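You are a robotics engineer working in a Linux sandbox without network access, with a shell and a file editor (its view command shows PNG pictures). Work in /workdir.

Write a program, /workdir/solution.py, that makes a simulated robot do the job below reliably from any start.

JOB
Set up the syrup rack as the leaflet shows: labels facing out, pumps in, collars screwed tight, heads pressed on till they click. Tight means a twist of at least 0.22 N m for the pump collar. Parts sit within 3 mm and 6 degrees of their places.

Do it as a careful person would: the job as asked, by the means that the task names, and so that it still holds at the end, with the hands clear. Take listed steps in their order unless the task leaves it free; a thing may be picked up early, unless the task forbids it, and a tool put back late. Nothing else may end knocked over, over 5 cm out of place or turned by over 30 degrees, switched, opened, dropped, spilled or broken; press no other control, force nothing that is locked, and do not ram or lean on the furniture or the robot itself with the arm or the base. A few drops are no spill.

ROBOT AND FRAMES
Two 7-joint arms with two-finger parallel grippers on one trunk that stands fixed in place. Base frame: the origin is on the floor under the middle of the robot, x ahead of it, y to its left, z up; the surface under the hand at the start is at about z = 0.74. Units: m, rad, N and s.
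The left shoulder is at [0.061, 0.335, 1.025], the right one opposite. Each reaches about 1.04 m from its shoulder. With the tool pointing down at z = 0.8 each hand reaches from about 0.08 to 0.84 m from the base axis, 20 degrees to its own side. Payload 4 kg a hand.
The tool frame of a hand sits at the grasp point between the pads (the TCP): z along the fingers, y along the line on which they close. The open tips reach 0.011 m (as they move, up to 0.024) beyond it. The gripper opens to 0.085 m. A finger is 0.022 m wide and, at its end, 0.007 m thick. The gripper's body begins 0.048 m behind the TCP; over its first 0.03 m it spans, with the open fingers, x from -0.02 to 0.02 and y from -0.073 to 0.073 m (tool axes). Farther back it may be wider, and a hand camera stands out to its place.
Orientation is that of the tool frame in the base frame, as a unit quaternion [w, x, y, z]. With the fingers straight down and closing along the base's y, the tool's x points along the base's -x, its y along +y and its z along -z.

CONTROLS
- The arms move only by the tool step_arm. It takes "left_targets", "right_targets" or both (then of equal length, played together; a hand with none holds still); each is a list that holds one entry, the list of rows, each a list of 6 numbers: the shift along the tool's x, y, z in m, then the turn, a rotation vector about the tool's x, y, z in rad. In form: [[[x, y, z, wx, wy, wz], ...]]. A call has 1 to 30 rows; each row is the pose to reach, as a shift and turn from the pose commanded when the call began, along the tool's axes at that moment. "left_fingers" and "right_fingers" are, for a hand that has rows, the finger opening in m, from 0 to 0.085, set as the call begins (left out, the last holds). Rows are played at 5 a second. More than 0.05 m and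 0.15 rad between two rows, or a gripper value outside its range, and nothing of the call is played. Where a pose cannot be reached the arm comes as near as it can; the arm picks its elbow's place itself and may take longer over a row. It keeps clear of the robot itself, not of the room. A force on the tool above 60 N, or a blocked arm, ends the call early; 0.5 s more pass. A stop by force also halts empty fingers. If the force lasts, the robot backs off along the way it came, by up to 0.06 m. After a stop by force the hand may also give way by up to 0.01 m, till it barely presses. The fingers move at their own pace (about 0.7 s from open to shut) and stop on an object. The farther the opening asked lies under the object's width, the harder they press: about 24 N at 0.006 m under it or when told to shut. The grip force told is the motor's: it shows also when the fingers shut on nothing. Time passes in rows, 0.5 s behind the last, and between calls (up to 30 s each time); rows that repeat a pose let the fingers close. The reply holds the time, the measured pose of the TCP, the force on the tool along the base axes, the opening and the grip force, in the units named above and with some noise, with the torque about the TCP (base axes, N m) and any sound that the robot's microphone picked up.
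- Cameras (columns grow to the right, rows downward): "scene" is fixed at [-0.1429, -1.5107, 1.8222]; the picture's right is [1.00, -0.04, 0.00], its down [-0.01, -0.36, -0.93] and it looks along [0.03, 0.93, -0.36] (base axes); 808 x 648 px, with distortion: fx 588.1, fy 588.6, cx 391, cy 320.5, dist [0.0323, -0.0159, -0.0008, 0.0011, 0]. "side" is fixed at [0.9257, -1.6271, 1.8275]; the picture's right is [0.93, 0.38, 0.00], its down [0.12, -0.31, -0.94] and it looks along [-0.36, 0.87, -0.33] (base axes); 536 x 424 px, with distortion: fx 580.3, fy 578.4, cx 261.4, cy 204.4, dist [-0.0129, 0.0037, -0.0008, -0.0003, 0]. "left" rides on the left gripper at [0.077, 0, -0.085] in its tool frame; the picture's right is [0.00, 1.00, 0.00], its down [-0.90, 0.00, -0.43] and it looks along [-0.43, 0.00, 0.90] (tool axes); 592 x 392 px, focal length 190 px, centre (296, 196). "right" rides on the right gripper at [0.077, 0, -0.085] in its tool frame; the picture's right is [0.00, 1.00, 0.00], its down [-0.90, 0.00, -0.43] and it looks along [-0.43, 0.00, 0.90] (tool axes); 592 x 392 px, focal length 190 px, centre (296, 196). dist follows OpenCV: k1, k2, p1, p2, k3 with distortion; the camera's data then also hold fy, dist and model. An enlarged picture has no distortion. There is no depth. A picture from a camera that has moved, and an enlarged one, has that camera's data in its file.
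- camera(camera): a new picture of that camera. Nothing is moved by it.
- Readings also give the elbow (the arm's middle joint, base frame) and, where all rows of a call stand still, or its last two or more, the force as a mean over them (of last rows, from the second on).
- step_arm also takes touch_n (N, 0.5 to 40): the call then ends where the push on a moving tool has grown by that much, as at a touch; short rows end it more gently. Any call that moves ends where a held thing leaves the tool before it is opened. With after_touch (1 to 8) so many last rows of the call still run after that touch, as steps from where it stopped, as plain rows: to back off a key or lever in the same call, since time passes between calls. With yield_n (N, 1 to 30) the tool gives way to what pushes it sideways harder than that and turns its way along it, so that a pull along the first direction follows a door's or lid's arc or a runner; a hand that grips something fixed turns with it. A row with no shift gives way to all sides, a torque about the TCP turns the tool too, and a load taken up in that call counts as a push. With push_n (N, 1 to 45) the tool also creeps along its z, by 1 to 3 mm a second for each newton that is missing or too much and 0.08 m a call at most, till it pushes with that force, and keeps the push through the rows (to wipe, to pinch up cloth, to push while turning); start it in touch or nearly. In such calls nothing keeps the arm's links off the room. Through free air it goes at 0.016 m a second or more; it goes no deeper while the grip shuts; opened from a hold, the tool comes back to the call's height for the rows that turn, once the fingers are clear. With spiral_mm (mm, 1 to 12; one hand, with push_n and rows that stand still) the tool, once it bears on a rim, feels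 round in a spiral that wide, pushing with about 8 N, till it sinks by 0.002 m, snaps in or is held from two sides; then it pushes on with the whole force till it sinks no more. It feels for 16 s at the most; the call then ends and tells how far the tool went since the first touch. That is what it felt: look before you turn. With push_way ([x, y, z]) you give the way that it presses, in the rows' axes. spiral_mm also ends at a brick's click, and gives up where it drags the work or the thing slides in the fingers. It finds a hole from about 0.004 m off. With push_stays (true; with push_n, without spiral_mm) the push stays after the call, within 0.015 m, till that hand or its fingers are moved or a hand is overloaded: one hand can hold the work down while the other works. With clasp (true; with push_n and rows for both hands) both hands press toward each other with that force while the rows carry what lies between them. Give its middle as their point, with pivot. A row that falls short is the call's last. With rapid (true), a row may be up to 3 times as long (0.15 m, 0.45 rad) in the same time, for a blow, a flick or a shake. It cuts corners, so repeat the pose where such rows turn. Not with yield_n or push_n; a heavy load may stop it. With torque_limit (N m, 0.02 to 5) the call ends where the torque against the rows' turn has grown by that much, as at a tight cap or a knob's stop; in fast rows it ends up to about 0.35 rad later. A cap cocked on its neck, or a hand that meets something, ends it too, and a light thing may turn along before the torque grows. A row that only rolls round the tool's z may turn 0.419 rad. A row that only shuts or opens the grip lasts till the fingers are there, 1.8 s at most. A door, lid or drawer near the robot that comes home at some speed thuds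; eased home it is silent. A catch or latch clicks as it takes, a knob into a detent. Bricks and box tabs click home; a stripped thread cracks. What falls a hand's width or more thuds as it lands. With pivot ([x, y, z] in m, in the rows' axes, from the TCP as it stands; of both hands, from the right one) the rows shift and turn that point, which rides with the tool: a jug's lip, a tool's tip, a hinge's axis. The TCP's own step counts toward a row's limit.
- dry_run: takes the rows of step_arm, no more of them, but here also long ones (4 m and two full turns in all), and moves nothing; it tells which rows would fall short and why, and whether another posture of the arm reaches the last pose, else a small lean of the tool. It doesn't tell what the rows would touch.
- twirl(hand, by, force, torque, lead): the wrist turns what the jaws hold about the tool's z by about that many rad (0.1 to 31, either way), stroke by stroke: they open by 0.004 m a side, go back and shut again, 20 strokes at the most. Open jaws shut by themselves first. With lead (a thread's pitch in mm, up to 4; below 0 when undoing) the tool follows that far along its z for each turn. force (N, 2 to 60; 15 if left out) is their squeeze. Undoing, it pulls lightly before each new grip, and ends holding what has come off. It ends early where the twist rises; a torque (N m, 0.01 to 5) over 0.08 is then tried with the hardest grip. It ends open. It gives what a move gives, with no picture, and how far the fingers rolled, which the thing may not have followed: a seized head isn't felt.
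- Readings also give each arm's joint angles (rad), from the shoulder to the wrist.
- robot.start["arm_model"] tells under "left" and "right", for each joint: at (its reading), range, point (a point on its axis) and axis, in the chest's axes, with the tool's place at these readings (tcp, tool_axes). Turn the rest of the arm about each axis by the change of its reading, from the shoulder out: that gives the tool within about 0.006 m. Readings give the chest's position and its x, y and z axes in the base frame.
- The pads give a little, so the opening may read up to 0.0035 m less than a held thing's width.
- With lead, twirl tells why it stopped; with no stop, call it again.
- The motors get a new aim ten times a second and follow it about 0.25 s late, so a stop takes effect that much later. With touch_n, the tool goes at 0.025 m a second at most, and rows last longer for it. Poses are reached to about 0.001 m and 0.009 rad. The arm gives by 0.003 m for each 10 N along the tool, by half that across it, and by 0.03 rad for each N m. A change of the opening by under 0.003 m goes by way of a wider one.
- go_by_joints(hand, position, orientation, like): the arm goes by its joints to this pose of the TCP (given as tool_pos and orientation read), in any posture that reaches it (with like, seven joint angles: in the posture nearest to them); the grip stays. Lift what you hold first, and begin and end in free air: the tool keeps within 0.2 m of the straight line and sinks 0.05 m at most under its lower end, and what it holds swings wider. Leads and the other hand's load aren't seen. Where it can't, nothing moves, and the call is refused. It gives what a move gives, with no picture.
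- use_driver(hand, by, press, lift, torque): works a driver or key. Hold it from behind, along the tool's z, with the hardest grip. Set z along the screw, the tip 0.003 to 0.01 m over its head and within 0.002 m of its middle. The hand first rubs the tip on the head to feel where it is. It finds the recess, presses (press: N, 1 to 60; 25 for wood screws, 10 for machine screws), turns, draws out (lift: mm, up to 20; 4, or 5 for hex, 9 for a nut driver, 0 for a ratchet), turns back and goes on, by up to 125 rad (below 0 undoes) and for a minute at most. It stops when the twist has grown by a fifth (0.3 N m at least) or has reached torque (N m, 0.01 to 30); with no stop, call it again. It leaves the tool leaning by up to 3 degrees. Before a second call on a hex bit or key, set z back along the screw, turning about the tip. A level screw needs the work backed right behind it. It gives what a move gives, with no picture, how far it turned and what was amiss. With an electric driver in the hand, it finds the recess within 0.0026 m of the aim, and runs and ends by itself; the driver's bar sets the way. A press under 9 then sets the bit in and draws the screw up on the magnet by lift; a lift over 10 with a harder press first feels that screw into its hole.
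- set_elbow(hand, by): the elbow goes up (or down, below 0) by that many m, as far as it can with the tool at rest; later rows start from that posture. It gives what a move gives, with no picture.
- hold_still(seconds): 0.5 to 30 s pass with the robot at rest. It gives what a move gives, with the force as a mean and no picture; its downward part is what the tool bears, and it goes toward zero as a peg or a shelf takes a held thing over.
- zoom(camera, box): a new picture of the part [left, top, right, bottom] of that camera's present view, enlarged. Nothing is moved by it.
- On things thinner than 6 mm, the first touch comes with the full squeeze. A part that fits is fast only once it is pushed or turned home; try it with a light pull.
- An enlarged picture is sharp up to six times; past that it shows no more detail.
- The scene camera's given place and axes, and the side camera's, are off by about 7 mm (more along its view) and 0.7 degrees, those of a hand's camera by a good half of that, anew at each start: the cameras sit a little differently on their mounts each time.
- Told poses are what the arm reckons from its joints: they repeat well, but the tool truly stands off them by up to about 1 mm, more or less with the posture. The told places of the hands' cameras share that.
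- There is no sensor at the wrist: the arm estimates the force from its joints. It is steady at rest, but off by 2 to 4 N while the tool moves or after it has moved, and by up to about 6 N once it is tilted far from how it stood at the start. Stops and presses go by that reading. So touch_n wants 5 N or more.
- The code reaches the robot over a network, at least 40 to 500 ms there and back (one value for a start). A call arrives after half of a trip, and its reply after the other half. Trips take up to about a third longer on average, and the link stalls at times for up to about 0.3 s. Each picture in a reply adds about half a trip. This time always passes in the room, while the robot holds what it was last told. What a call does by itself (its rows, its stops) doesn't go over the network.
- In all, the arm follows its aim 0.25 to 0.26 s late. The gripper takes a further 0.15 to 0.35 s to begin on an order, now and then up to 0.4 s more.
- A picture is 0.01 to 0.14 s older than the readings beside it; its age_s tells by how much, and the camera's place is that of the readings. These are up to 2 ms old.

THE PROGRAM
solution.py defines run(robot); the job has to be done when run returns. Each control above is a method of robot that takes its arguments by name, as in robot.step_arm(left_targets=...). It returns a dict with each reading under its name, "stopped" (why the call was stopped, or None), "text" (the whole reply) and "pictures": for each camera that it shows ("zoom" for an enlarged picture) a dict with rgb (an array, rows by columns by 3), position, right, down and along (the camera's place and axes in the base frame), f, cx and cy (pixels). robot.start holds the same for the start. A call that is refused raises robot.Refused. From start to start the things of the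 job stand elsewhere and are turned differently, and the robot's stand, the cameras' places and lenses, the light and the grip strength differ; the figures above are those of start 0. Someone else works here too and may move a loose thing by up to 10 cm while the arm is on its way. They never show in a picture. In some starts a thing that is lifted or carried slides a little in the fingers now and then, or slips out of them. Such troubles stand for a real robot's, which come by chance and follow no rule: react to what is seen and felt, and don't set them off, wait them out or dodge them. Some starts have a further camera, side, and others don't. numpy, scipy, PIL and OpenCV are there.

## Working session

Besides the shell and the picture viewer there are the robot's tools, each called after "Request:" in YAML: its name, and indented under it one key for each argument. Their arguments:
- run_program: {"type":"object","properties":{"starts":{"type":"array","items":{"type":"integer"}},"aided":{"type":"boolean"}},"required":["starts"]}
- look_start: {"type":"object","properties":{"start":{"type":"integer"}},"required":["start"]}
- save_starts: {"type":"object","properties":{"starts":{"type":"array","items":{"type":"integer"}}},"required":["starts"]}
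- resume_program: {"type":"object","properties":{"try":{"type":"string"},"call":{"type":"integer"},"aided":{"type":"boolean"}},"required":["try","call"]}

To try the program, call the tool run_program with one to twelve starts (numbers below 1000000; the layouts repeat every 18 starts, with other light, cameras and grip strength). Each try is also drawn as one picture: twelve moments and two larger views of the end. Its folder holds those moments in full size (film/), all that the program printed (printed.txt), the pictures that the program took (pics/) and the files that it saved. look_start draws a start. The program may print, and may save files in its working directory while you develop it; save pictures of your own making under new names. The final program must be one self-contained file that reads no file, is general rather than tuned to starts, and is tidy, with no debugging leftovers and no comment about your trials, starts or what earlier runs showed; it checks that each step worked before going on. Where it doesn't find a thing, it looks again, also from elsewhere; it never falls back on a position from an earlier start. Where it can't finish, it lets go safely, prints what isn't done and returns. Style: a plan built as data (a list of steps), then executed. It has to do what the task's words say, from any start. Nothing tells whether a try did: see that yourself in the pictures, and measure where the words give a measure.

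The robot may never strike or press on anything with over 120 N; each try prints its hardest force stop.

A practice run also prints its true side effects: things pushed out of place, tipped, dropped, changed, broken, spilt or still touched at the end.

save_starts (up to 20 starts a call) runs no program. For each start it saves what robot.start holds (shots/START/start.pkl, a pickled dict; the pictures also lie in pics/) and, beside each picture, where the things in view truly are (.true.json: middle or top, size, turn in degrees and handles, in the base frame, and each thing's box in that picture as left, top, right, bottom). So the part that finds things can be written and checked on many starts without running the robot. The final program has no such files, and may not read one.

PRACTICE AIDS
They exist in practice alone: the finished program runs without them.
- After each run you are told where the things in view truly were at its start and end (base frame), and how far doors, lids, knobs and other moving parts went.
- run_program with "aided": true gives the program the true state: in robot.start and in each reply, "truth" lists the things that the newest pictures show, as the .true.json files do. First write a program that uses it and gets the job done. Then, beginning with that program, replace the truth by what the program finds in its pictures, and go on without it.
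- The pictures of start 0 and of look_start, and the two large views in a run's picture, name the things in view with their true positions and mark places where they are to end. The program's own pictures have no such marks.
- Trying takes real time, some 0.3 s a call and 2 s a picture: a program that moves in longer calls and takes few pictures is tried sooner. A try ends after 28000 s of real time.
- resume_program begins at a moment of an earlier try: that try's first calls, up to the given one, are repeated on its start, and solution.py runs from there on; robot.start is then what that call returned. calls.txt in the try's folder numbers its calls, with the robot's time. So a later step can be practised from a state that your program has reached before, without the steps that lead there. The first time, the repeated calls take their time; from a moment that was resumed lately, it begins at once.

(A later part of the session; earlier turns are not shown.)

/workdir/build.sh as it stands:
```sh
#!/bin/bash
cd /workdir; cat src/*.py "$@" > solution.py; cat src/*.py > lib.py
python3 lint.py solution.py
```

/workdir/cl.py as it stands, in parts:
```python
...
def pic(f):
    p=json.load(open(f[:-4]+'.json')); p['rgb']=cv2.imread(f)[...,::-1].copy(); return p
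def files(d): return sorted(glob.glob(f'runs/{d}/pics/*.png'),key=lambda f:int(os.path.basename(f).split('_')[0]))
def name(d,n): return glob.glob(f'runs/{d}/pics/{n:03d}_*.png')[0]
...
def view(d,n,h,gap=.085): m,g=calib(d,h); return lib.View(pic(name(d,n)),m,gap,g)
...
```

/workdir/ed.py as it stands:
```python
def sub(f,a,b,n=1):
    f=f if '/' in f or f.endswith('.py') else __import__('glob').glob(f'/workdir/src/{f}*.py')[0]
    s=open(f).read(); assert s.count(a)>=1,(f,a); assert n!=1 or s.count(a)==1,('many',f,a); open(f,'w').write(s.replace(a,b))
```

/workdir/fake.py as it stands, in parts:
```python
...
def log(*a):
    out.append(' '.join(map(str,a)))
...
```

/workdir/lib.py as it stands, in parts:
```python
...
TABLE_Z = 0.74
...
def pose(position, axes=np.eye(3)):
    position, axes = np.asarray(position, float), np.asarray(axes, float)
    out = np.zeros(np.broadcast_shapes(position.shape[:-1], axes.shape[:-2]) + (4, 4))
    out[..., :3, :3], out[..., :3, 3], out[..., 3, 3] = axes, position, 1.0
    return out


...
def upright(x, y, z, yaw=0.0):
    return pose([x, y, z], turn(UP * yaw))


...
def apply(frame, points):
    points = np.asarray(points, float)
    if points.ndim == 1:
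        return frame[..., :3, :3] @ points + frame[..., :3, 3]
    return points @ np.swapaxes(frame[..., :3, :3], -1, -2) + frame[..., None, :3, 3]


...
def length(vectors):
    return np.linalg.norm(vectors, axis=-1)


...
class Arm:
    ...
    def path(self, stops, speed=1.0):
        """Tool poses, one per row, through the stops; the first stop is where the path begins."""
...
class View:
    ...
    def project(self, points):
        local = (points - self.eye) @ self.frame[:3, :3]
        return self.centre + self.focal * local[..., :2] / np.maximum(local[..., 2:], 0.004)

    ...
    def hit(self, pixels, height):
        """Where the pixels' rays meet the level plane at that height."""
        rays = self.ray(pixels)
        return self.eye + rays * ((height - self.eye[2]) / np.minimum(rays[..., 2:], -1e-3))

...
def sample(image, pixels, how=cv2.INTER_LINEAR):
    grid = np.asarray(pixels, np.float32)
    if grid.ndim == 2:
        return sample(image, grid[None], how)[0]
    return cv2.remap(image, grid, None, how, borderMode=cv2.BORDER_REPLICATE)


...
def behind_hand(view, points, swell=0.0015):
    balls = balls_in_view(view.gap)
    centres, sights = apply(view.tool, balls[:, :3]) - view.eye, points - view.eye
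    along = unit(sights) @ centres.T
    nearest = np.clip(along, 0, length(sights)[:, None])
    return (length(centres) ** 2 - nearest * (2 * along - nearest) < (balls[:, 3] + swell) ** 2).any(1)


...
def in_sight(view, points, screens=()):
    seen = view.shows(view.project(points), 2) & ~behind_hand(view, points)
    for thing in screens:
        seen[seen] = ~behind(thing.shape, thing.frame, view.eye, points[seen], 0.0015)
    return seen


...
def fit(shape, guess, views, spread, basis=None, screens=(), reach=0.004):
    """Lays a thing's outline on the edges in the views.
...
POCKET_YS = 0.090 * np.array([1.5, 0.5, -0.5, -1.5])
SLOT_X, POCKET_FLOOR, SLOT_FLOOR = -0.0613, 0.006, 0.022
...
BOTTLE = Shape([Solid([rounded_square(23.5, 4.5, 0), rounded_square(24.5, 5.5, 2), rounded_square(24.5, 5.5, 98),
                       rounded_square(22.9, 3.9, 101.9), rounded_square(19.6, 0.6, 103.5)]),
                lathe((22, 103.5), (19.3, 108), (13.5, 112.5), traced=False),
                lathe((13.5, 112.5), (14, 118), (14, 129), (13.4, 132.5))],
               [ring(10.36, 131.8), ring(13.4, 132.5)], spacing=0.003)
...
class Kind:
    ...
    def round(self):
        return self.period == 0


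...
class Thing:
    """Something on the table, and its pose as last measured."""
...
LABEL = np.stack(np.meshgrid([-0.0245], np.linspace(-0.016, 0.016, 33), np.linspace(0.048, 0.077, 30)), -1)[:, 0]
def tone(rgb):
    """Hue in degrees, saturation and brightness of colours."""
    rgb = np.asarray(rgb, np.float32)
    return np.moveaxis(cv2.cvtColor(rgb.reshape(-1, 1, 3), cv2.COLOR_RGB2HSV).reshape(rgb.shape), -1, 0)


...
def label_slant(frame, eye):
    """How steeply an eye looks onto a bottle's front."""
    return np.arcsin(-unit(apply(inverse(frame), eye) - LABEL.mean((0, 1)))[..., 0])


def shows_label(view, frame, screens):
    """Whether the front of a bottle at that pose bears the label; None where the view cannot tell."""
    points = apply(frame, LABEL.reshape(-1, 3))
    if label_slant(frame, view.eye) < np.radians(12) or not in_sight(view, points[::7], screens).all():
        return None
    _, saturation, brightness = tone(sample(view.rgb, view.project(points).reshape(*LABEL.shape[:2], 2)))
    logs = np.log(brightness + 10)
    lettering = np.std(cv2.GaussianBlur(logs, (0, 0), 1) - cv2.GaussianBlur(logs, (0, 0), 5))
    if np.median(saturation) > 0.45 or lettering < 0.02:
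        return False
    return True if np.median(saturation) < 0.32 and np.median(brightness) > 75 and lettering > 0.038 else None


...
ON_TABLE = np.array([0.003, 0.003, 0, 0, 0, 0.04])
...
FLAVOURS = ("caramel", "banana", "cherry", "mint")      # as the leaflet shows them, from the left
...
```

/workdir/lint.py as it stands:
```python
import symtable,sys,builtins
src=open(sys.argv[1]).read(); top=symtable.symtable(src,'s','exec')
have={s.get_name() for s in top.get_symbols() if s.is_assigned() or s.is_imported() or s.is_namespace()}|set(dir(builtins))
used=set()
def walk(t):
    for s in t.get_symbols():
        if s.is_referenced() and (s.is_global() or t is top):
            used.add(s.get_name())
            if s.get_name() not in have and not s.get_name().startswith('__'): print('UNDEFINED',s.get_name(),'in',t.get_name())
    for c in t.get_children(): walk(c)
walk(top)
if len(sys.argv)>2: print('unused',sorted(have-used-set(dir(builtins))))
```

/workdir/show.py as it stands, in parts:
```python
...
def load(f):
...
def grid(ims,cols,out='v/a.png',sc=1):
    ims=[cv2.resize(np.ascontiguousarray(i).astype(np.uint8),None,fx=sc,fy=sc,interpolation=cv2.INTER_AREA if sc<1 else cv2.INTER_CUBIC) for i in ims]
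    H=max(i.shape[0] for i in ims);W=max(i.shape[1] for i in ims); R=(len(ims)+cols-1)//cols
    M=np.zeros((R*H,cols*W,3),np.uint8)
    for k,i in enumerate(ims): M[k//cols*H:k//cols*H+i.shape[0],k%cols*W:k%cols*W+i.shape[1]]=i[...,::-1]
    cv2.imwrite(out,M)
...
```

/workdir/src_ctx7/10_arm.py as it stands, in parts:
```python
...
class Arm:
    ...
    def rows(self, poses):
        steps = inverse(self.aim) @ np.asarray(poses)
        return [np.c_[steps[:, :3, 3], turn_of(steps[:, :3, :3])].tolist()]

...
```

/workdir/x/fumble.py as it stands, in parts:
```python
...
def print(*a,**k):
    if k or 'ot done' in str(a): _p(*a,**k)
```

View /workdir/v/a.png

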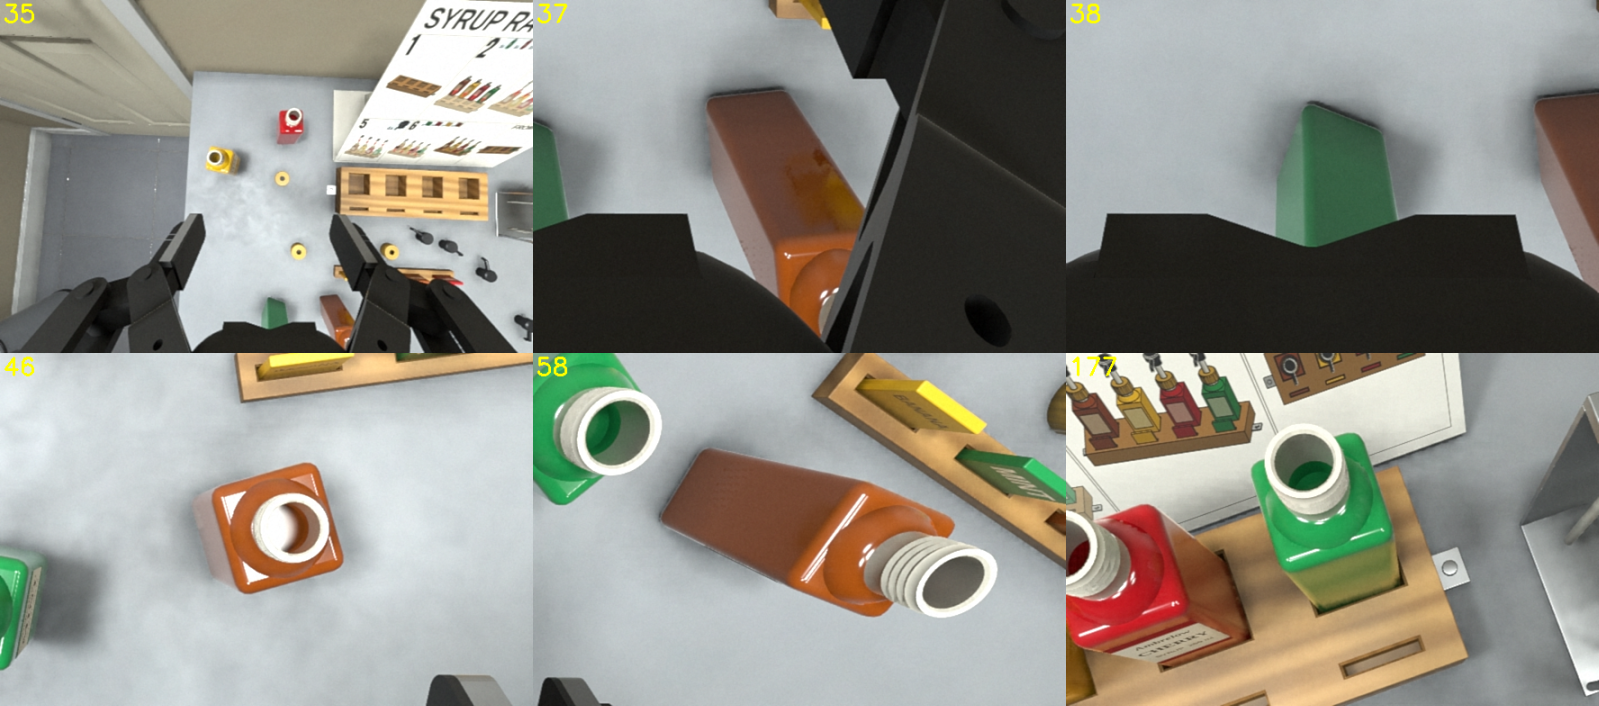

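```bash
cd /workdir; cat src/20_vision.py; grep -n "balls_in_view" -A14 src/30_shapes.py | head -90
```

```text
# ---------------------------------------------------------------------------- cameras

CAMERA = pose([0.0769, 0.0, -0.0844], turn([0.0, -0.4445, 0.0]) @ turn(UP * np.pi / 2))
MOUNT_SPREAD = np.array([0.003, 0.003, 0.005, 0.006, 0.006, 0.006])

# Straight edges of the open gripper's outline, for the finger at +y (tool frame, mm).
GRIPPER_EDGES = np.array([
    [-10.99, 42.69, 8.33, -10.98, 42.64, -25.21], [9.94, 50.32, 8.95, 9.67, 43.83, 9.35],
    [5.99, 42.44, 10.82, -6.01, 42.30, 10.51], [17.27, 29.42, -66.82, 17.33, 38.58, -56.05],
    [-11.68, 61.50, -42.37, -11.97, 59.75, -57.12], [12.02, 70.52, -64.05, 12.03, 73.25, -42.70],
    [7.16, 66.27, -33.09, 6.91, 61.27, -31.02], [7.35, 55.47, -22.47, 6.82, 55.77, -8.77],
    [10.21, 11.30, -48.20, 10.09, 6.90, -48.28]]).reshape(-1, 2, 3) / 1000


def mounted(mount):
    return pose(mount[:3], turn(mount[3:6]))


class View:
    """A hand camera's picture, with its place corrected for the mount and its colours for the cast."""

    def __init__(self, picture, mount, gap, gains=1.0):
        axes = np.stack([picture["right"], picture["down"], picture["along"]], 1)
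        told = pose(picture["position"], Rotation.from_matrix(axes).as_matrix())
        self.tool, self.gap = told @ inverse(CAMERA), gap
        self.frame = told @ mounted(mount)
        self.eye = self.frame[:3, 3]
        self.focal, self.centre = picture["f"], np.array([picture["cx"], picture["cy"]]) - 0.5
        self.rgb = cv2.GaussianBlur(np.float32(np.multiply(picture["rgb"], gains)), (0, 0), 0.7)
        self.size = np.array(self.rgb.shape[1::-1])

    @property
    def scale(self):
        """Pixels to a metre on the table."""
        return self.focal / (self.eye[2] - TABLE_Z)

    @cached_property
    def ground(self):
        return self.hit(np.indices(self.size).T, TABLE_Z)

    @cached_property
    def slopes(self):
        down, across = np.gradient(np.log(self.rgb + 25), axis=(0, 1))
        return across, down

    def project(self, points):
        local = (points - self.eye) @ self.frame[:3, :3]
        return self.centre + self.focal * local[..., :2] / np.maximum(local[..., 2:], 0.004)

    def ray(self, pixels):
        flat = (np.asarray(pixels, float) - self.centre) / self.focal
        return np.concatenate([flat, np.ones_like(flat[..., :1])], -1) @ self.frame[:3, :3].T

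    def hit(self, pixels, height):
        """Where the pixels' rays meet the level plane at that height."""
        rays = self.ray(pixels)
        return self.eye + rays * ((height - self.eye[2]) / np.minimum(rays[..., 2:], -1e-3))

    def shows(self, pixels, margin=1):
        return ((pixels >= margin) & (pixels <= self.size - 1 - margin)).all(-1)


def sample(image, pixels, how=cv2.INTER_LINEAR):
    grid = np.asarray(pixels, np.float32)
    if grid.ndim == 2:
        return sample(image, grid[None], how)[0]
    return cv2.remap(image, grid, None, how, borderMode=cv2.BORDER_REPLICATE)


def peaks(strength, offsets, weight=1.0):
    """Offset and height of the best peak in each row of edge strengths."""
    before, here, after = strength[:, :-2], strength[:, 1:-1], strength[:, 2:]
    score = np.where((here > before) & (here >= after), (strength * weight)[:, 1:-1], 0)
    row, at = np.arange(len(strength)), score.argmax(1)
    a, b, c = before[row, at], here[row, at], after[row, at]
    fine = np.clip(0.5 * (a - c) / np.minimum(a - 2 * b + c, -1e-9), -1, 1)
    return offsets[at + 1] + fine * (offsets[1] - offsets[0]), np.where(score[row, at] > 0, b, 0)


def best_shift(strength, offsets, jacobian, spread, count=500):
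    """The change of parameters that lays the most outline points on edges, by shrinking random search."""
    random = np.random.default_rng(0)
    mean, scatter = np.zeros(len(spread)), np.diag(np.square(spread))
    step = offsets[1] - offsets[0]
    for blur in np.geomspace(max(len(offsets) / 16, 1), 0.8, 6):
        soft = np.pad(cv2.GaussianBlur(strength, (0, 1), blur), ((0, 0), (1, 1)))
        tries = random.multivariate_normal(mean, scatter, count)
        at = np.clip(np.round((tries @ jacobian.T - offsets[0]) / step).astype(int) + 1, 0, len(offsets) + 1)
        good = tries[np.argsort(-soft[np.arange(len(soft)), at].sum(1))[:count // 12]]
        mean, scatter = good.mean(0), 1.3 * np.atleast_2d(np.cov(good.T))
    return mean


def robust_step(jacobian, misses, weights, offset, spread, scale):
    """Gauss-Newton step that shrugs off outliers and holds the parameters near their first guess."""
    step, prior = np.zeros(len(spread)), 1 / np.square(spread)
    for widen in (3, 2, 1, 1):
        share = weights / (1 + ((misses - jacobian @ step) / (scale * widen)) ** 2) ** 2 / scale ** 2
        step = np.linalg.solve((jacobian.T * share) @ jacobian + np.diag(prior),
                               (jacobian.T * share) @ misses - prior * offset)
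    return step


def calibrate_mount(pictures):
    """How the hand camera sits on its mount, from the open gripper's outline; also the share of edges found."""
    counts = np.maximum(4, (length(GRIPPER_EDGES[:, 1] - GRIPPER_EDGES[:, 0]) * 1000).astype(int).clip(0, 20))
    points = np.concatenate([np.linspace(a, b, n) for (a, b), n in zip(GRIPPER_EDGES, counts)])
    ahead = points + np.repeat(GRIPPER_EDGES[:, 1] - GRIPPER_EDGES[:, 0], counts, 0) * 0.01
    mirror = np.array([1, -1, 1])
    points, ahead = np.r_[points, ahead * mirror], np.r_[ahead, points * mirror]
    views = [View(picture, np.zeros(6), OPEN) for picture in pictures]

    def pixels(mount, where):
        local = apply(inverse(CAMERA @ mounted(mount)), where)
        return np.concatenate([view.centre + view.focal * local[:, :2] / local[:, 2:] for view in views])

    mount = np.zeros(6)
    for reach, share in ((26, 1.0), (8, 0.4), (3, 0), (2, 0), (2, 0)):
        at = pixels(mount, points)
        normals = unit(pixels(mount, ahead) - at) @ np.array([[0, 1], [-1, 0]])
        jacobian = np.stack([((pixels(mount + 1e-5 * e, points) - at) * normals).sum(1) / 1e-5 for e in np.eye(6)], 1)
        offsets = np.arange(-reach, reach + 0.1, 0.5)
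        lines = np.split(at[:, None] + normals[:, None] * offsets[:, None], len(views))
        grey = np.concatenate([sample(v.rgb.mean(-1), line, cv2.INTER_CUBIC) for v, line in zip(views, lines)])
        inside = np.concatenate([v.shows(line) for v, line in zip(views, lines)])
        if share:
            rise = np.gradient(np.log(grey.clip(0) + 10), axis=1).clip(0) * inside
            mount += best_shift(rise / (rise + 0.1), offsets, jacobian, MOUNT_SPREAD * share, 700)
        else:
            misses, height = peaks(np.gradient(grey, axis=1), offsets)
            found = (height > 3) & inside.all(1)
            with_bias = np.c_[jacobian, np.ones(len(misses))]
            step = robust_step(with_bias, misses, 0.3 * found, np.r_[mount, 0], np.r_[MOUNT_SPREAD, 0.3], 0.35)
            mount += step[:6]
    return mount, np.mean(found & (abs(misses - with_bias @ step) < 0.6))
108:def balls_in_view(gap):
109-    balls = gripper_balls(gap)
110-    palm = [[0.014, y, -0.0775, 0.016] for y in (-0.017, 0.0, 0.017)]
111-    return np.r_[balls[(abs(balls[:, 0]) < 0.03) & (balls[:, 2] > -0.11)], palm]
112-
113-
114-def behind_hand(view, points, swell=0.0015):
115:    balls = balls_in_view(view.gap)
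116-    centres, sights = apply(view.tool, balls[:, :3]) - view.eye, points - view.eye
117-    along = unit(sights) @ centres.T
118-    nearest = np.clip(along, 0, length(sights)[:, None])
119-    return (length(centres) ** 2 - nearest * (2 * along - nearest) < (balls[:, 3] + swell) ** 2).any(1)
120-
121-
122-def behind(shape, frame, eye, points, swell):
123-    back = inverse(frame)
124-    points, eye = apply(back, points), apply(back, eye)
125-    sights = unit(points - eye)
126-    near = length(np.cross(sights, shape.middle - eye)) < shape.radius + abs(swell)
127-    hidden = np.zeros(len(points), bool)
128-    if near.any():
129-        hidden[near] = np.any([solid.hides(points[near], eye, swell) for solid in shape.solids], 0)
```

```bash
cd /workdir; grep -n "def gripper_balls" -B22 -A26 src/*.py
```

```text
src/30_shapes.py-67-        self.radius = length(self.corners - self.middle).max()
src/30_shapes.py-68-
src/30_shapes.py-69-    @cached_property
src/30_shapes.py-70-    def filling(self):
src/30_shapes.py-71-        """Points spread evenly through the solids."""
src/30_shapes.py-72-        points = np.random.default_rng(0).uniform(self.corners.min(0), self.corners.max(0), (3000, 3))
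src/30_shapes.py-73-        depths = [(points @ solid.planes[:, :3].T + solid.planes[:, 3]).max(1) for solid in self.solids]
src/30_shapes.py-74-        return points[np.min(depths, 0) < -0.0008][:300]
src/30_shapes.py-75-
src/30_shapes.py-76-
src/30_shapes.py-77-def resting(shape, down):
src/30_shapes.py-78-    """The pose in which a shape rests on level ground, its middle over the origin, with that way of its own down."""
src/30_shapes.py-79-    down = unit(np.asarray(down, float))
src/30_shapes.py-80-    axes = turn(unit(np.cross(down + [1e-9, 0, 0], -UP)) * np.arccos(-down[2]))
src/30_shapes.py-81-    return pose(-np.r_[(axes @ shape.middle)[:2], (shape.corners @ axes[2]).min()], axes)
src/30_shapes.py-82-
src/30_shapes.py-83-
src/30_shapes.py-84-def finger_tip(gap):
src/30_shapes.py-85-    """How far beyond the TCP the fingers end at that opening."""
src/30_shapes.py-86-    return np.sqrt(0.0572 ** 2 - (gap / 2 - 0.005) ** 2) - 0.0325
src/30_shapes.py-87-
src/30_shapes.py-88-
src/30_shapes.py:89:def gripper_balls(gap):
src/30_shapes.py-90-    """The hand as balls (x, y, z, radius) in its tool frame."""
src/30_shapes.py-91-    half, tip, shut = gap / 2, finger_tip(gap), 1 - gap / OPEN
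src/30_shapes.py-92-    knuckle = (0.062 - 0.006 * shut ** 2, -0.090 + 0.024 * shut)
src/30_shapes.py-93-    rods = [((-0.0072, 0, 0.0072), (half + 0.0038, tip - 0.0038), (half + 0.0038, tip - 0.034), 0.0038, 6),
src/30_shapes.py-94-            ((0,), (half + 0.0075, tip - 0.017), (half + 0.0075, tip - 0.038), 0.007, 4),
src/30_shapes.py-95-            ((0,), (half + 0.016, tip - 0.049), (half + 0.016, tip - 0.049), 0.009, 1),
src/30_shapes.py-96-            ((-0.011, 0.011), (half + 0.008, tip - 0.046), (0.0132, -0.0805), 0.008, 6),
src/30_shapes.py-97-            ((-0.006, 0.006), (half + 0.0245, tip - 0.052), knuckle, 0.0075, 5)]
src/30_shapes.py-98-    finger = np.array([[x, y, z, radius] for xs, a, b, radius, count in rods for x in xs
src/30_shapes.py-99-                       for y, z in np.linspace(a, b, count)])
src/30_shapes.py-100-    palm = [[0, y, -0.068, 0.02] for y in (-0.015, 0.015)] + [[0, 0, -0.105, 0.04]]
src/30_shapes.py-101-    wrist = [[0, 0, z, 0.048] for z in np.linspace(-0.14, -WRIST_TO_TCP, 5)]
src/30_shapes.py-102-    camera = [[0.082, 0, -0.096, 0.024], [0.06, 0, -0.12, 0.016]] + [[0.06, y, -0.153, 0.026] for y in (-0.027, 0.027)]
src/30_shapes.py-103-    socket = [[-0.045, y, -0.0885, 0.0095] for y in (-0.009, 0, 0.009)]
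src/30_shapes.py-104-    socket += [[-0.039, 0, -0.105, 0.018], [-0.036, 0.015, -0.105, 0.016]]
src/30_shapes.py-105-    return np.concatenate([finger, finger * [1, -1, 1, 1], palm, wrist, camera, socket])
src/30_shapes.py-106-
src/30_shapes.py-107-
src/30_shapes.py-108-def balls_in_view(gap):
src/30_shapes.py-109-    balls = gripper_balls(gap)
src/30_shapes.py-110-    palm = [[0.014, y, -0.0775, 0.016] for y in (-0.017, 0.0, 0.017)]
src/30_shapes.py-111-    return np.r_[balls[(abs(balls[:, 0]) < 0.03) & (balls[:, 2] > -0.11)], palm]
src/30_shapes.py-112-
src/30_shapes.py-113-
src/30_shapes.py-114-def behind_hand(view, points, swell=0.0015):
src/30_shapes.py-115-    balls = balls_in_view(view.gap)
```

```bash
cd /workdir; cat > t.py <<'E'
import cl,lib,numpy as np,cv2,show
from lib import *
d='027_start182'; ims=[]
for n in (35,38,37):
    v=cl.view(d,n,'left'); im=cl.pic(cl.name(d,n))['rgb']
    pts=v.hit(np.indices(v.size).T,TABLE_Z+0.06).reshape(-1,3)
    m=np.concatenate([behind_hand(v,p) for p in np.array_split(pts,20)]).reshape(im.shape[:2])
    cs,_=cv2.findContours(m.astype(np.uint8),cv2.RETR_LIST,cv2.CHAIN_APPROX_NONE); cv2.drawContours(im,cs,-1,(255,0,255),1)
    ims.append(im)
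show.grid(ims,2,sc=1.4)
E
python3 t.py
```

```text
(no output)
```

View /workdir/v/a.png

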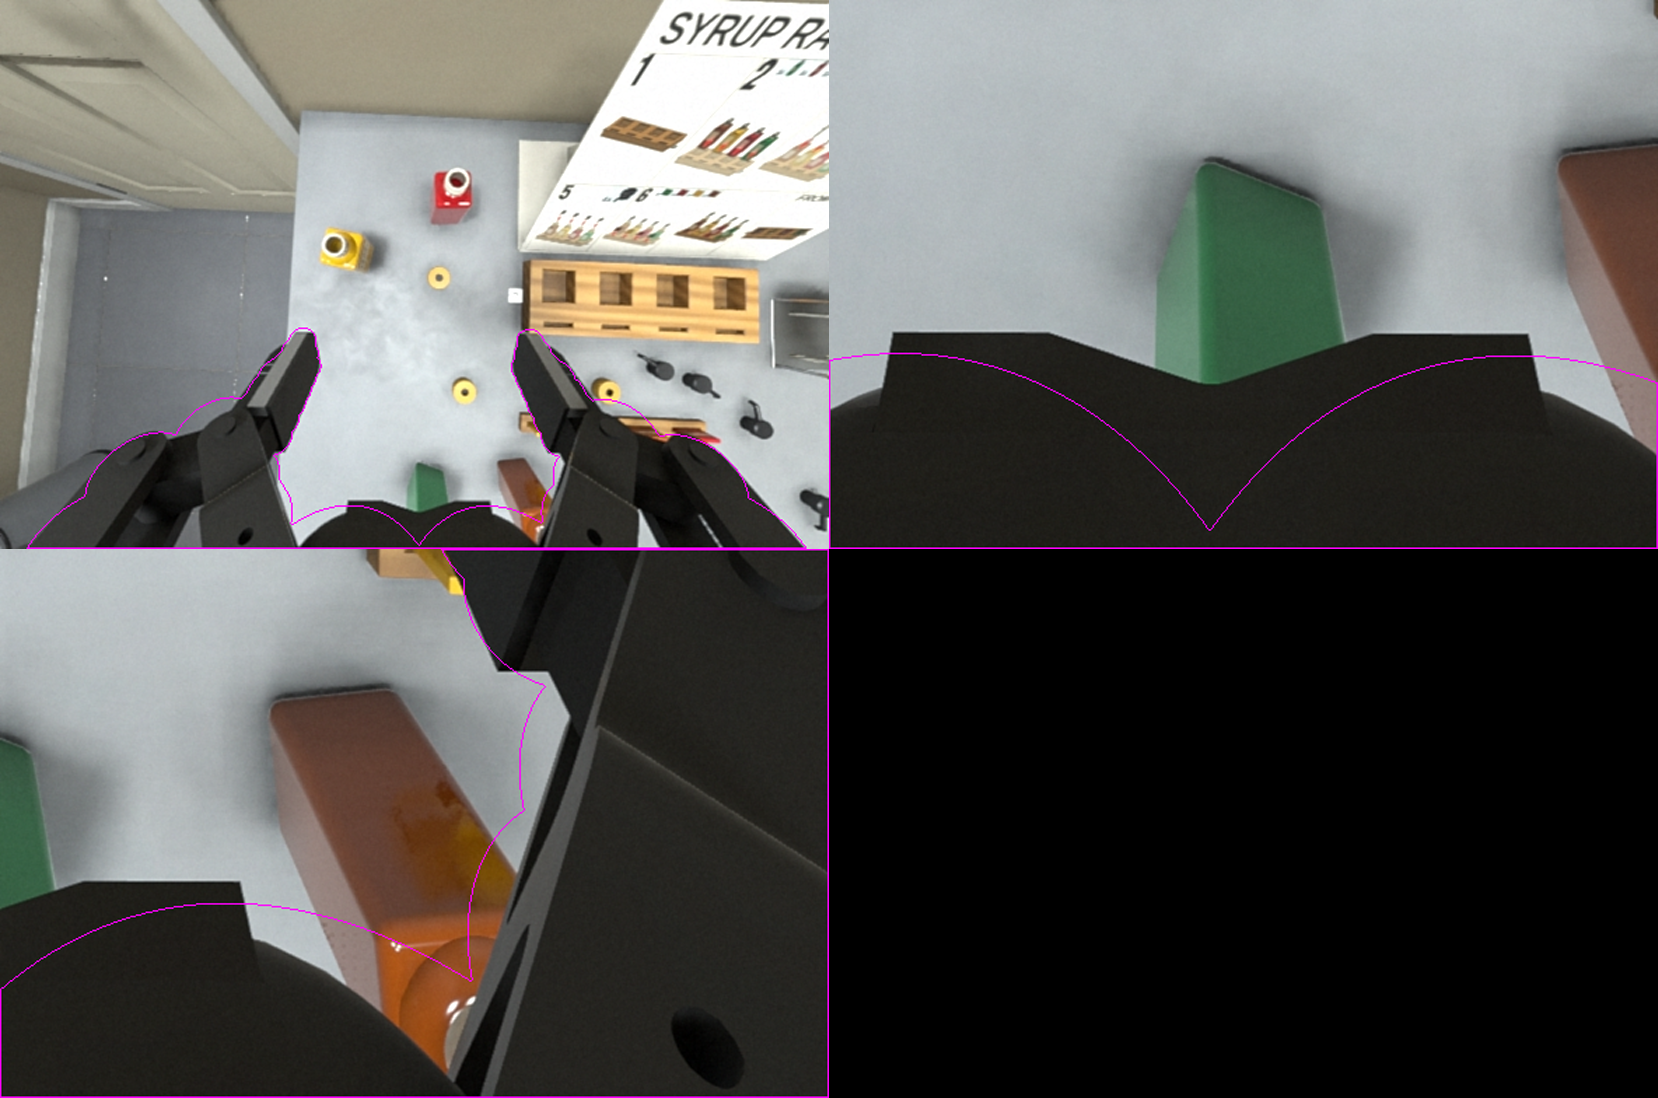

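```bash
cd /workdir; cp -r src src_ctx9; cat > t.py <<'E'
from ed import sub
sub('30','''    palm = [[0.014, y, -0.0775, 0.016] for y in (-0.017, 0.0, 0.017)]
''','''    palm = [[x, y, z, radius] for x, z, radius, half in ((0.014, -0.0775, 0.016, 0.017), (0.006, -0.056, 0.008, 0.008))
            for y in (-half, 0.0, half)]
''')
E
python3 t.py; ./build.sh; cat > t.py <<'E'
import cl,lib,numpy as np,cv2,show
from lib import *
d='027_start182'; ims=[]
for n in (35,38):
    v=cl.view(d,n,'left'); im=cl.pic(cl.name(d,n))['rgb']
    pts=v.hit(np.indices(v.size).T,TABLE_Z+0.06).reshape(-1,3)
    m=np.concatenate([behind_hand(v,p) for p in np.array_split(pts,20)]).reshape(im.shape[:2])
    cs,_=cv2.findContours(m.astype(np.uint8),cv2.RETR_LIST,cv2.CHAIN_APPROX_NONE); cv2.drawContours(im,cs,-1,(255,0,255),1)
    ims.append(im)
show.grid(ims,2,sc=1.0)
E
python3 t.py; ls runs | sed 's/_start.*//' | uniq -c | tail -12; ls runs | grep -E "^02[2-7]" | tr '\n' ' '
```

```text
      3 016
     12 017
      6 018
     12 019
     12 020
     12 021
      1 022
      6 023
     12 024
      8 025
      7 026
     12 027
022_start0 023_start117 023_start73 023_start75 023_start81 023_start93 023_start99 024_start108 024_start109 024_start110 024_start111 024_start112 024_start113 024_start114 024_start115 024_start116 024_start129 024_start135 024_start153 025_start118 025_start119 025_start120 025_start121 025_start122 025_start123 025_start124 025_start133 026_start118 026_start119 026_start120 026_start121 026_start122 026_start124 026_start133 027_start180 027_start181 027_start182 027_start183 027_start184 027_start185 027_start186 027_start187 027_start188 027_start189 027_start190 027_start191 
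```

View /workdir/v/a.png

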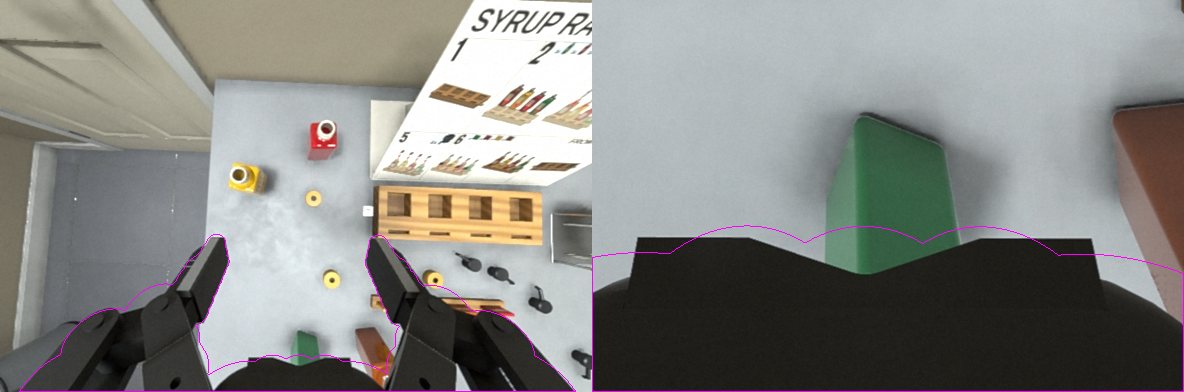

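```bash
cd /workdir; cat > lab.py <<'E'
import cl,lib,numpy as np,json,glob,os,sys,pickle
from lib import *
from multiprocessing import Pool
def truth(s):
    out={}
    for f in glob.glob(f'shots/{s%18}/pics/*.true.json')+glob.glob(f'shots/{s%18+18}/pics/*.true.json'):
        t=json.load(open(f))
        for x in (t if isinstance(t,list) else t.get('things',t)):
            if x['name'].endswith('bottle'): out.setdefault(x['name'].split()[0],x)
    return out
def feats(v,side):
    pts=apply(side,LABEL.reshape(-1,3))
    patch=sample(v.rgb,v.project(pts).reshape(*LABEL.shape[:2],2))
    return patch
def one(d):
    s=int(d.split('start')[1]); T=truth(s); rows=[]
    things={k:Thing(BOTTLE,upright(*x['centre'][:2],TABLE_Z,np.radians(x['yaw']+90))) for k,x in T.items()}
    metas=[(int(os.path.basename(f).split('_')[0]),f,json.load(open(f[:-4]+'.json'))) for f in cl.files(d)]
    metas=[m for m in metas if m[0]<330]
    for n,f,p in metas:
        if 'zoom' not in f: continue
        for k,th in things.items():
            r=th.middle-p['position']; z=r@p['along']
            if z<=0 or np.hypot(p['cx']+p['f']*(r@p['right'])/z-296,p['cy']+p['f']*(r@p['down'])/z-196)>110: continue
            best=None
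            for h in ('left','right'):
                v=cl.view(d,n,h); scr=[o for o in things.values() if o is not th]
                fr,m=fit(BOTTLE,th.frame,[v],ON_TABLE,screens=scr,reach=0.008)
                if best is None or m>best[0]: best=(m,v,fr)
            m,v,fr=best
            if m<0.6: continue
            for j in range(4):
                side=fr@upright(0,0,0,j*np.pi/2); sl=np.degrees(label_slant(side,v.eye))
                if sl<9 or not in_sight(v,apply(side,LABEL.reshape(-1,3))[::7],scr).all(): continue
                rows.append(dict(d=d,n=n,k=k,j=j,sl=sl,m=m,patch=feats(v,side),dist=length(v.eye-th.middle),old=shows_label(v,side,scr)))
    return rows
if __name__=='__main__':
    ds=sorted(os.path.basename(x) for r in ('020','021','024','027') for x in glob.glob(f'runs/{r}_*'))
    with Pool(2) as P: rows=sum(P.map(one,ds),[])
    pickle.dump(rows,open('lab.pkl','wb')); print(len(rows))
E
time OMP_NUM_THREADS=1 OPENBLAS_NUM_THREADS=1 python3 lab.py
```

```text
927
real	0m56.245s
user	1m26.333s
sys	0m3.860s
```

```bash
cd /workdir; cat > lab2.py <<'E'
import pickle,numpy as np,cv2
from lib import *
R=pickle.load(open('lab.pkl','rb'))
for r in R:
    _,s,b=tone(r['patch']); logs=np.log(b+10); dog=cv2.GaussianBlur(logs,(0,0),1)-cv2.GaussianBlur(logs,(0,0),5)
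    r.update(sat=np.median(s),br=np.median(b),let=dog.std(),mad=np.median(abs(dog)))
    fine=cv2.GaussianBlur(logs,(0,0),1)-cv2.GaussianBlur(logs,(0,0),2.5); r['fine']=np.median(abs(fine))
from collections import Counter
print(Counter((r['j']==0,r['old']) for r in R if r['sl']>=12))
for lo,hi in ((9,12),(12,15),(15,20),(20,30),(30,90)):
    for lab in (True,False):
        x=[r for r in R if lo<=r['sl']<hi and (r['j']==0)==lab]
        if x: print(lo,hi,lab,len(x),*(f"{k} {np.percentile([r[k] for r in x],[0,5,50,95,100]).round(3 if k!='br' else 0)}" for k in ('sat','let','fine')))
for r in R:
    if r['sl']>=12 and r['old'] is not (r['j']==0): print({k:(round(float(v),3) if isinstance(v,(float,np.floating)) else v) for k,v in r.items() if k!='patch'})
E
python3 lab2.py
```

```text
Counter({(False, False): 644, (True, True): 196, (False, None): 11, (False, True): 2})
9 12 True 22 sat [0.128 0.137 0.165 0.189 0.189] let [0.028 0.031 0.046 0.061 0.063] fine [0.013 0.014 0.021 0.028 0.029]
9 12 False 52 sat [0.122 0.142 0.237 0.347 0.4  ] let [0.002 0.003 0.009 0.02  0.031] fine [0.001 0.001 0.003 0.005 0.005]
12 15 True 21 sat [0.135 0.137 0.191 0.211 0.22 ] let [0.043 0.044 0.064 0.082 0.083] fine [0.019 0.02  0.031 0.035 0.037]
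12 15 False 86 sat [0.137 0.149 0.219 0.392 0.479] let [0.002 0.002 0.006 0.019 0.041] fine [0.001 0.001 0.002 0.003 0.004]
15 20 True 56 sat [0.086 0.127 0.185 0.242 0.251] let [0.049 0.055 0.076 0.123 0.137] fine [0.022 0.025 0.034 0.05  0.055]
15 20 False 139 sat [0.161 0.207 0.327 0.689 0.966] let [0.002 0.002 0.006 0.037 0.045] fine [0.001 0.001 0.002 0.004 0.01 ]
20 30 True 84 sat [0.112 0.128 0.181 0.269 0.296] let [0.056 0.061 0.083 0.134 0.158] fine [0.025 0.027 0.034 0.052 0.061]
20 30 False 253 sat [0.254 0.277 0.418 0.614 0.991] let [0.002 0.002 0.005 0.025 0.05 ] fine [0.001 0.001 0.002 0.004 0.011]
30 90 True 35 sat [0.143 0.157 0.198 0.252 0.27 ] let [0.066 0.071 0.093 0.133 0.156] fine [0.027 0.028 0.036 0.053 0.064]
30 90 False 179 sat [0.377 0.439 0.571 0.781 0.928] let [0.002 0.003 0.005 0.019 0.032] fine [0.001 0.001 0.002 0.005 0.007]
{'d': '020_start55', 'n': 28, 'k': 'cherry', 'j': 1, 'sl': 12.396, 'm': 0.92, 'dist': 0.464, 'old': True, 'sat': 0.219, 'br': 127.284, 'let': 0.041, 'mad': 0.005, 'fine': 0.002}
{'d': '020_start56', 'n': 57, 'k': 'caramel', 'j': 2, 'sl': 21.282, 'm': 0.926, 'dist': 0.336, 'old': None, 'sat': 0.29, 'br': 93.657, 'let': 0.029, 'mad': 0.008, 'fine': 0.003}
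{'d': '021_start65', 'n': 21, 'k': 'mint', 'j': 1, 'sl': 23.988, 'm': 0.953, 'dist': 0.445, 'old': None, 'sat': 0.367, 'br': 85.506, 'let': 0.026, 'mad': 0.008, 'fine': 0.004}
{'d': '021_start65', 'n': 30, 'k': 'mint', 'j': 1, 'sl': 24.154, 'm': 0.937, 'dist': 0.445, 'old': None, 'sat': 0.367, 'br': 67.744, 'let': 0.024, 'mad': 0.008, 'fine': 0.004}
{'d': '021_start67', 'n': 121, 'k': 'mint', 'j': 2, 'sl': 21.873, 'm': 0.901, 'dist': 0.33, 'old': None, 'sat': 0.292, 'br': 101.282, 'let': 0.03, 'mad': 0.007, 'fine': 0.004}
{'d': '024_start109', 'n': 25, 'k': 'cherry', 'j': 1, 'sl': 12.282, 'm': 0.972, 'dist': 0.469, 'old': None, 'sat': 0.226, 'br': 119.194, 'let': 0.021, 'mad': 0.003, 'fine': 0.002}
{'d': '024_start109', 'n': 30, 'k': 'cherry', 'j': 1, 'sl': 12.305, 'm': 0.983, 'dist': 0.469, 'old': None, 'sat': 0.23, 'br': 109.733, 'let': 0.024, 'mad': 0.003, 'fine': 0.002}
{'d': '024_start135', 'n': 159, 'k': 'mint', 'j': 2, 'sl': 25.886, 'm': 0.905, 'dist': 0.333, 'old': None, 'sat': 0.376, 'br': 76.329, 'let': 0.03, 'mad': 0.015, 'fine': 0.005}
{'d': '024_start153', 'n': 152, 'k': 'mint', 'j': 2, 'sl': 25.89, 'm': 0.96, 'dist': 0.331, 'old': None, 'sat': 0.354, 'br': 73.109, 'let': 0.036, 'mad': 0.019, 'fine': 0.009}
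{'d': '027_start181', 'n': 23, 'k': 'cherry', 'j': 1, 'sl': 12.427, 'm': 0.967, 'dist': 0.465, 'old': None, 'sat': 0.222, 'br': 128.779, 'let': 0.024, 'mad': 0.003, 'fine': 0.002}
{'d': '027_start181', 'n': 28, 'k': 'cherry', 'j': 1, 'sl': 12.437, 'm': 0.969, 'dist': 0.465, 'old': None, 'sat': 0.226, 'br': 120.739, 'let': 0.022, 'mad': 0.003, 'fine': 0.002}
{'d': '027_start189', 'n': 175, 'k': 'mint', 'j': 2, 'sl': 25.258, 'm': 0.951, 'dist': 0.335, 'old': None, 'sat': 0.336, 'br': 91.534, 'let': 0.03, 'mad': 0.014, 'fine': 0.006}
{'d': '027_start190', 'n': 11, 'k': 'mint', 'j': 1, 'sl': 21.834, 'm': 0.91, 'dist': 0.601, 'old': True, 'sat': 0.302, 'br': 88.061, 'let': 0.048, 'mad': 0.028, 'fine': 0.011}
```

```bash
cd /workdir; cat > t.py <<'E'
from ed import sub
sub('40','''    _, saturation, brightness = tone(sample(view.rgb, view.project(points).reshape(*LABEL.shape[:2], 2)))
    logs = np.log(brightness + 10)
    lettering = np.std(cv2.GaussianBlur(logs, (0, 0), 1) - cv2.GaussianBlur(logs, (0, 0), 5))
    if np.median(saturation) > 0.45 or lettering < 0.02:
        return False
    return True if np.median(saturation) < 0.32 and np.median(brightness) > 75 and lettering > 0.038 else None
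''','''    _, saturation, brightness = tone(sample(view.rgb, view.project(points).reshape(*LABEL.shape[:2], 2)))
    logs = np.log(brightness + 10)
    lettering = np.median(abs(cv2.GaussianBlur(logs, (0, 0), 1) - cv2.GaussianBlur(logs, (0, 0), 2.5)))
    if np.median(saturation) > 0.5 or lettering < 0.009:
        return False
    return True if np.median(saturation) < 0.4 and lettering > 0.015 else None
''')
E
python3 t.py; ./build.sh; sed -e 's/things={k:Thing(BOTTLE,upright(\*x\[.centre.\]\[:2\],TABLE_Z,np.radians(x\[.yaw.\]+90))) for k,x in T.items()}/things=seats(d)/; s/if m\[0\]<330/if 60<m[0]<420/; s/lab.pkl/lab_s.pkl/; s/)>110/)>45/' lab.py > lab_s.py; python3 - <<'E'
import json,glob
for s in (0,1,2):
    for f in glob.glob(f'/workdir/shots/{s}/pics/*.true.json'):
        t=json.load(open(f))
        print(f,[ (x['name'],x['centre']) for x in (t if isinstance(t,list) else t.get('things',t)) if 'rack' in x['name']])
E
grep -n "POCKET_YS\b.*=" src/*.py; ls *.pkl | head; cat fk.sh
```

```text
/workdir/shots/0/pics/000_side.true.json []
/workdir/shots/0/pics/000_scene.true.json []
/workdir/shots/0/pics/000_right.true.json []
/workdir/shots/0/pics/000_left.true.json []
/workdir/shots/1/pics/000_side.true.json []
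/workdir/shots/1/pics/000_scene.true.json []
/workdir/shots/1/pics/000_right.true.json []
/workdir/shots/1/pics/000_left.true.json []
/workdir/shots/2/pics/000_side.true.json []
/workdir/shots/2/pics/000_scene.true.json []
/workdir/shots/2/pics/000_right.true.json []
/workdir/shots/2/pics/000_left.true.json []
src/35_parts.py:3:POCKET_YS = 0.090 * np.array([1.5, 0.5, -0.5, -1.5])
grip.pkl
lab.pkl
#!/bin/bash
python3 fake.py st/0[0-7].pkl > o1.txt 2>&1 & python3 fake.py st/0[89].pkl st/1*.pkl > o2.txt 2>&1; wait; cat o1.txt o2.txt | grep -v "^   J[lr]\|bottle . cost 1" | sed -E 's/([0-9]\.[0-9]{3})[0-9]/\1/g; s/ 0.740 / /g; s/ t0.0//g' | cut -c1-130
```

```bash
cd /workdir; ls st | tr '\n' ' '; python3 - <<'E'
import re
s=open('/workdir/lab_s.py').read()
s=s.replace("def feats","""def seats(d):
    import show
    s=int(d.split('start')[1])%18; sc=show.load(f'st/{s:02d}.pkl')
    sc=sc['scene'] if isinstance(sc,dict) else sc
    rack=sc.fixtures['rack'].frame
    return {f:Thing(BOTTLE,rack@pose([0,y,POCKET_FLOOR])) for f,y in zip(FLAVOURS,POCKET_YS)}
def feats""")
open('/workdir/lab_s.py','w').write(s)
E
grep -n "def load" -A12 show.py; head -30 fake.py
```

```text
00.pkl 01.pkl 02.pkl 03.pkl 04.pkl 05.pkl 06.pkl 07.pkl 08.pkl 09.pkl 10.pkl 11.pkl 12.pkl 13.pkl 14.pkl 15.pkl 16.pkl 17.pkl 2:def load(f):
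3-    from lib import View
4-    import lib,os,re
5-    d=pickle.load(open(f,'rb'))
6-    if len(d)>4: g=d[4]
7-    elif re.search(r'01[567]_start',f):
8-        D=os.path.dirname(f); h=next(l.split()[2] for l in open(D+'/log.txt') if l.startswith('%d '%int(f[len(D)+2:-4])))
9-        if (D,h) not in _G: _G[D,h]=lib.grey_gains(View(*pickle.load(open(D+('/p003.pkl' if h=='left' else '/p004.pkl'),'rb'))[:3]))
10-        g=_G[D,h]
11-    else: g=1
12-    v=View(*d[:3],g); v.truth=d[3] if len(d)>3 else None; return v
13-_G={}
14-def grid(ims,cols,out='v/a.png',sc=1):
"""fake.py [-v] state.pkl ... : runs the plan on a kinematic robot with perfect perception"""
import sys,time,os
os.environ['OMP_NUM_THREADS']=os.environ['OPENBLAS_NUM_THREADS']='1'
exec(compile(open('lib.py').read(),'lib.py','exec')); exec(open('x/state.py').read())
V='-v' in sys.argv
class Fake:
    class Refused(Exception): pass
    def __init__(s): s.start=pickle.load(open('shots/0/start.pkl','rb')); s.r=dict(s.start); s.t=0; s.n=0; s.turn={}; s.grip={}
    def put(s,a,q):
        T=a.chain(q[None])[0][0]; s.r[a.name+'_joint angles']=q; s.r[a.name+'_tool_pos']=T[:3,3]; s.r[a.name+'_orientation']=np.roll(Rotation.from_matrix(T[:3,:3]).as_quat(),1); return T
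    def go_by_joints(s,hand,position,orientation,like):
        a=s.arms[hand]; g=pose(position,Rotation.from_quat(np.roll(orientation,-1)).as_matrix()); q=np.array(like,float)
        tr,ok=a.follow(q,a.path([a.chain(q[None])[0][0],g],.5)[None]); s.cmd[hand]=s.put(a,tr[0,-1]); s.t+=5; log('J'+hand[0]); return dict(s.r)
    def hold_still(s,seconds): s.t+=seconds; return dict(s.r)
    def step_arm(s,**k):
        s.n+=1; s.r['heard']='snap' if 'push_n' in k else ''; s.r['stopped']=None
        for h,a in s.arms.items():
            if h+'_targets' not in k: continue
            rows=np.array(k[h+'_targets'][0]); P=s.cmd[h]@pose(rows[:,:3],turn(rows[:,3:])); Q=np.r_[[s.cmd[h]],P]; D=inverse(Q[:-1])@Q[1:]; m=3 if k.get('rapid') else 1
            assert len(rows)<=30 and length(D[:,:3,3]).max()<.05*m and length(turn_of(D[:,:3,:3])).max()<.15*m,(length(D[:,:3,3]),length(turn_of(D[:,:3,:3])))
            s.t+=max(len(rows)*.2,length(D[:,:3,3]).sum()/.025*('touch_n' in k))+.9
            if h+'_fingers' in k:
                g=k[h+'_fingers']; s.t+=.6*(len(rows)==1); near=[p for p in s.f.scene.parts if length(apply(p.frame,UP*p.kind.grip_height)-s.cmd[h][:3,3])<.025 and g<p.kind.width]
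                s.grip[h]=near[0] if near else None; s.grip[h]=max(near,key=lambda p:p.kind.width) if near else None; s.r[h+'_finger_gap']=s.grip[h].kind.width if near else g
            p=s.grip.get(h); s.r[h+'_torque']=[0,0,0]
            if p and p.shape is COLLAR and p in s.f.scene.seated.values():
                s.turn[p]=s.turn.get(p,0)-turn_of(Q[1:,:3,:3]@np.swapaxes(Q[:-1,:3,:3],1,2))[:,2].sum()
                if s.turn[p]>12.9: s.r[h+'_torque']=[0,0,.4]; s.r[h+'_finger_gap']=.0374+.0005*np.sin(12*s.turn[p])
            tr,ok=a.follow(np.array(s.r[h+'_joint angles']),P[None])
            if not ok[0] and not k.get('rapid'): log('NOTKEPT',at(P[-1]),tr[0,-1].round(1))
```

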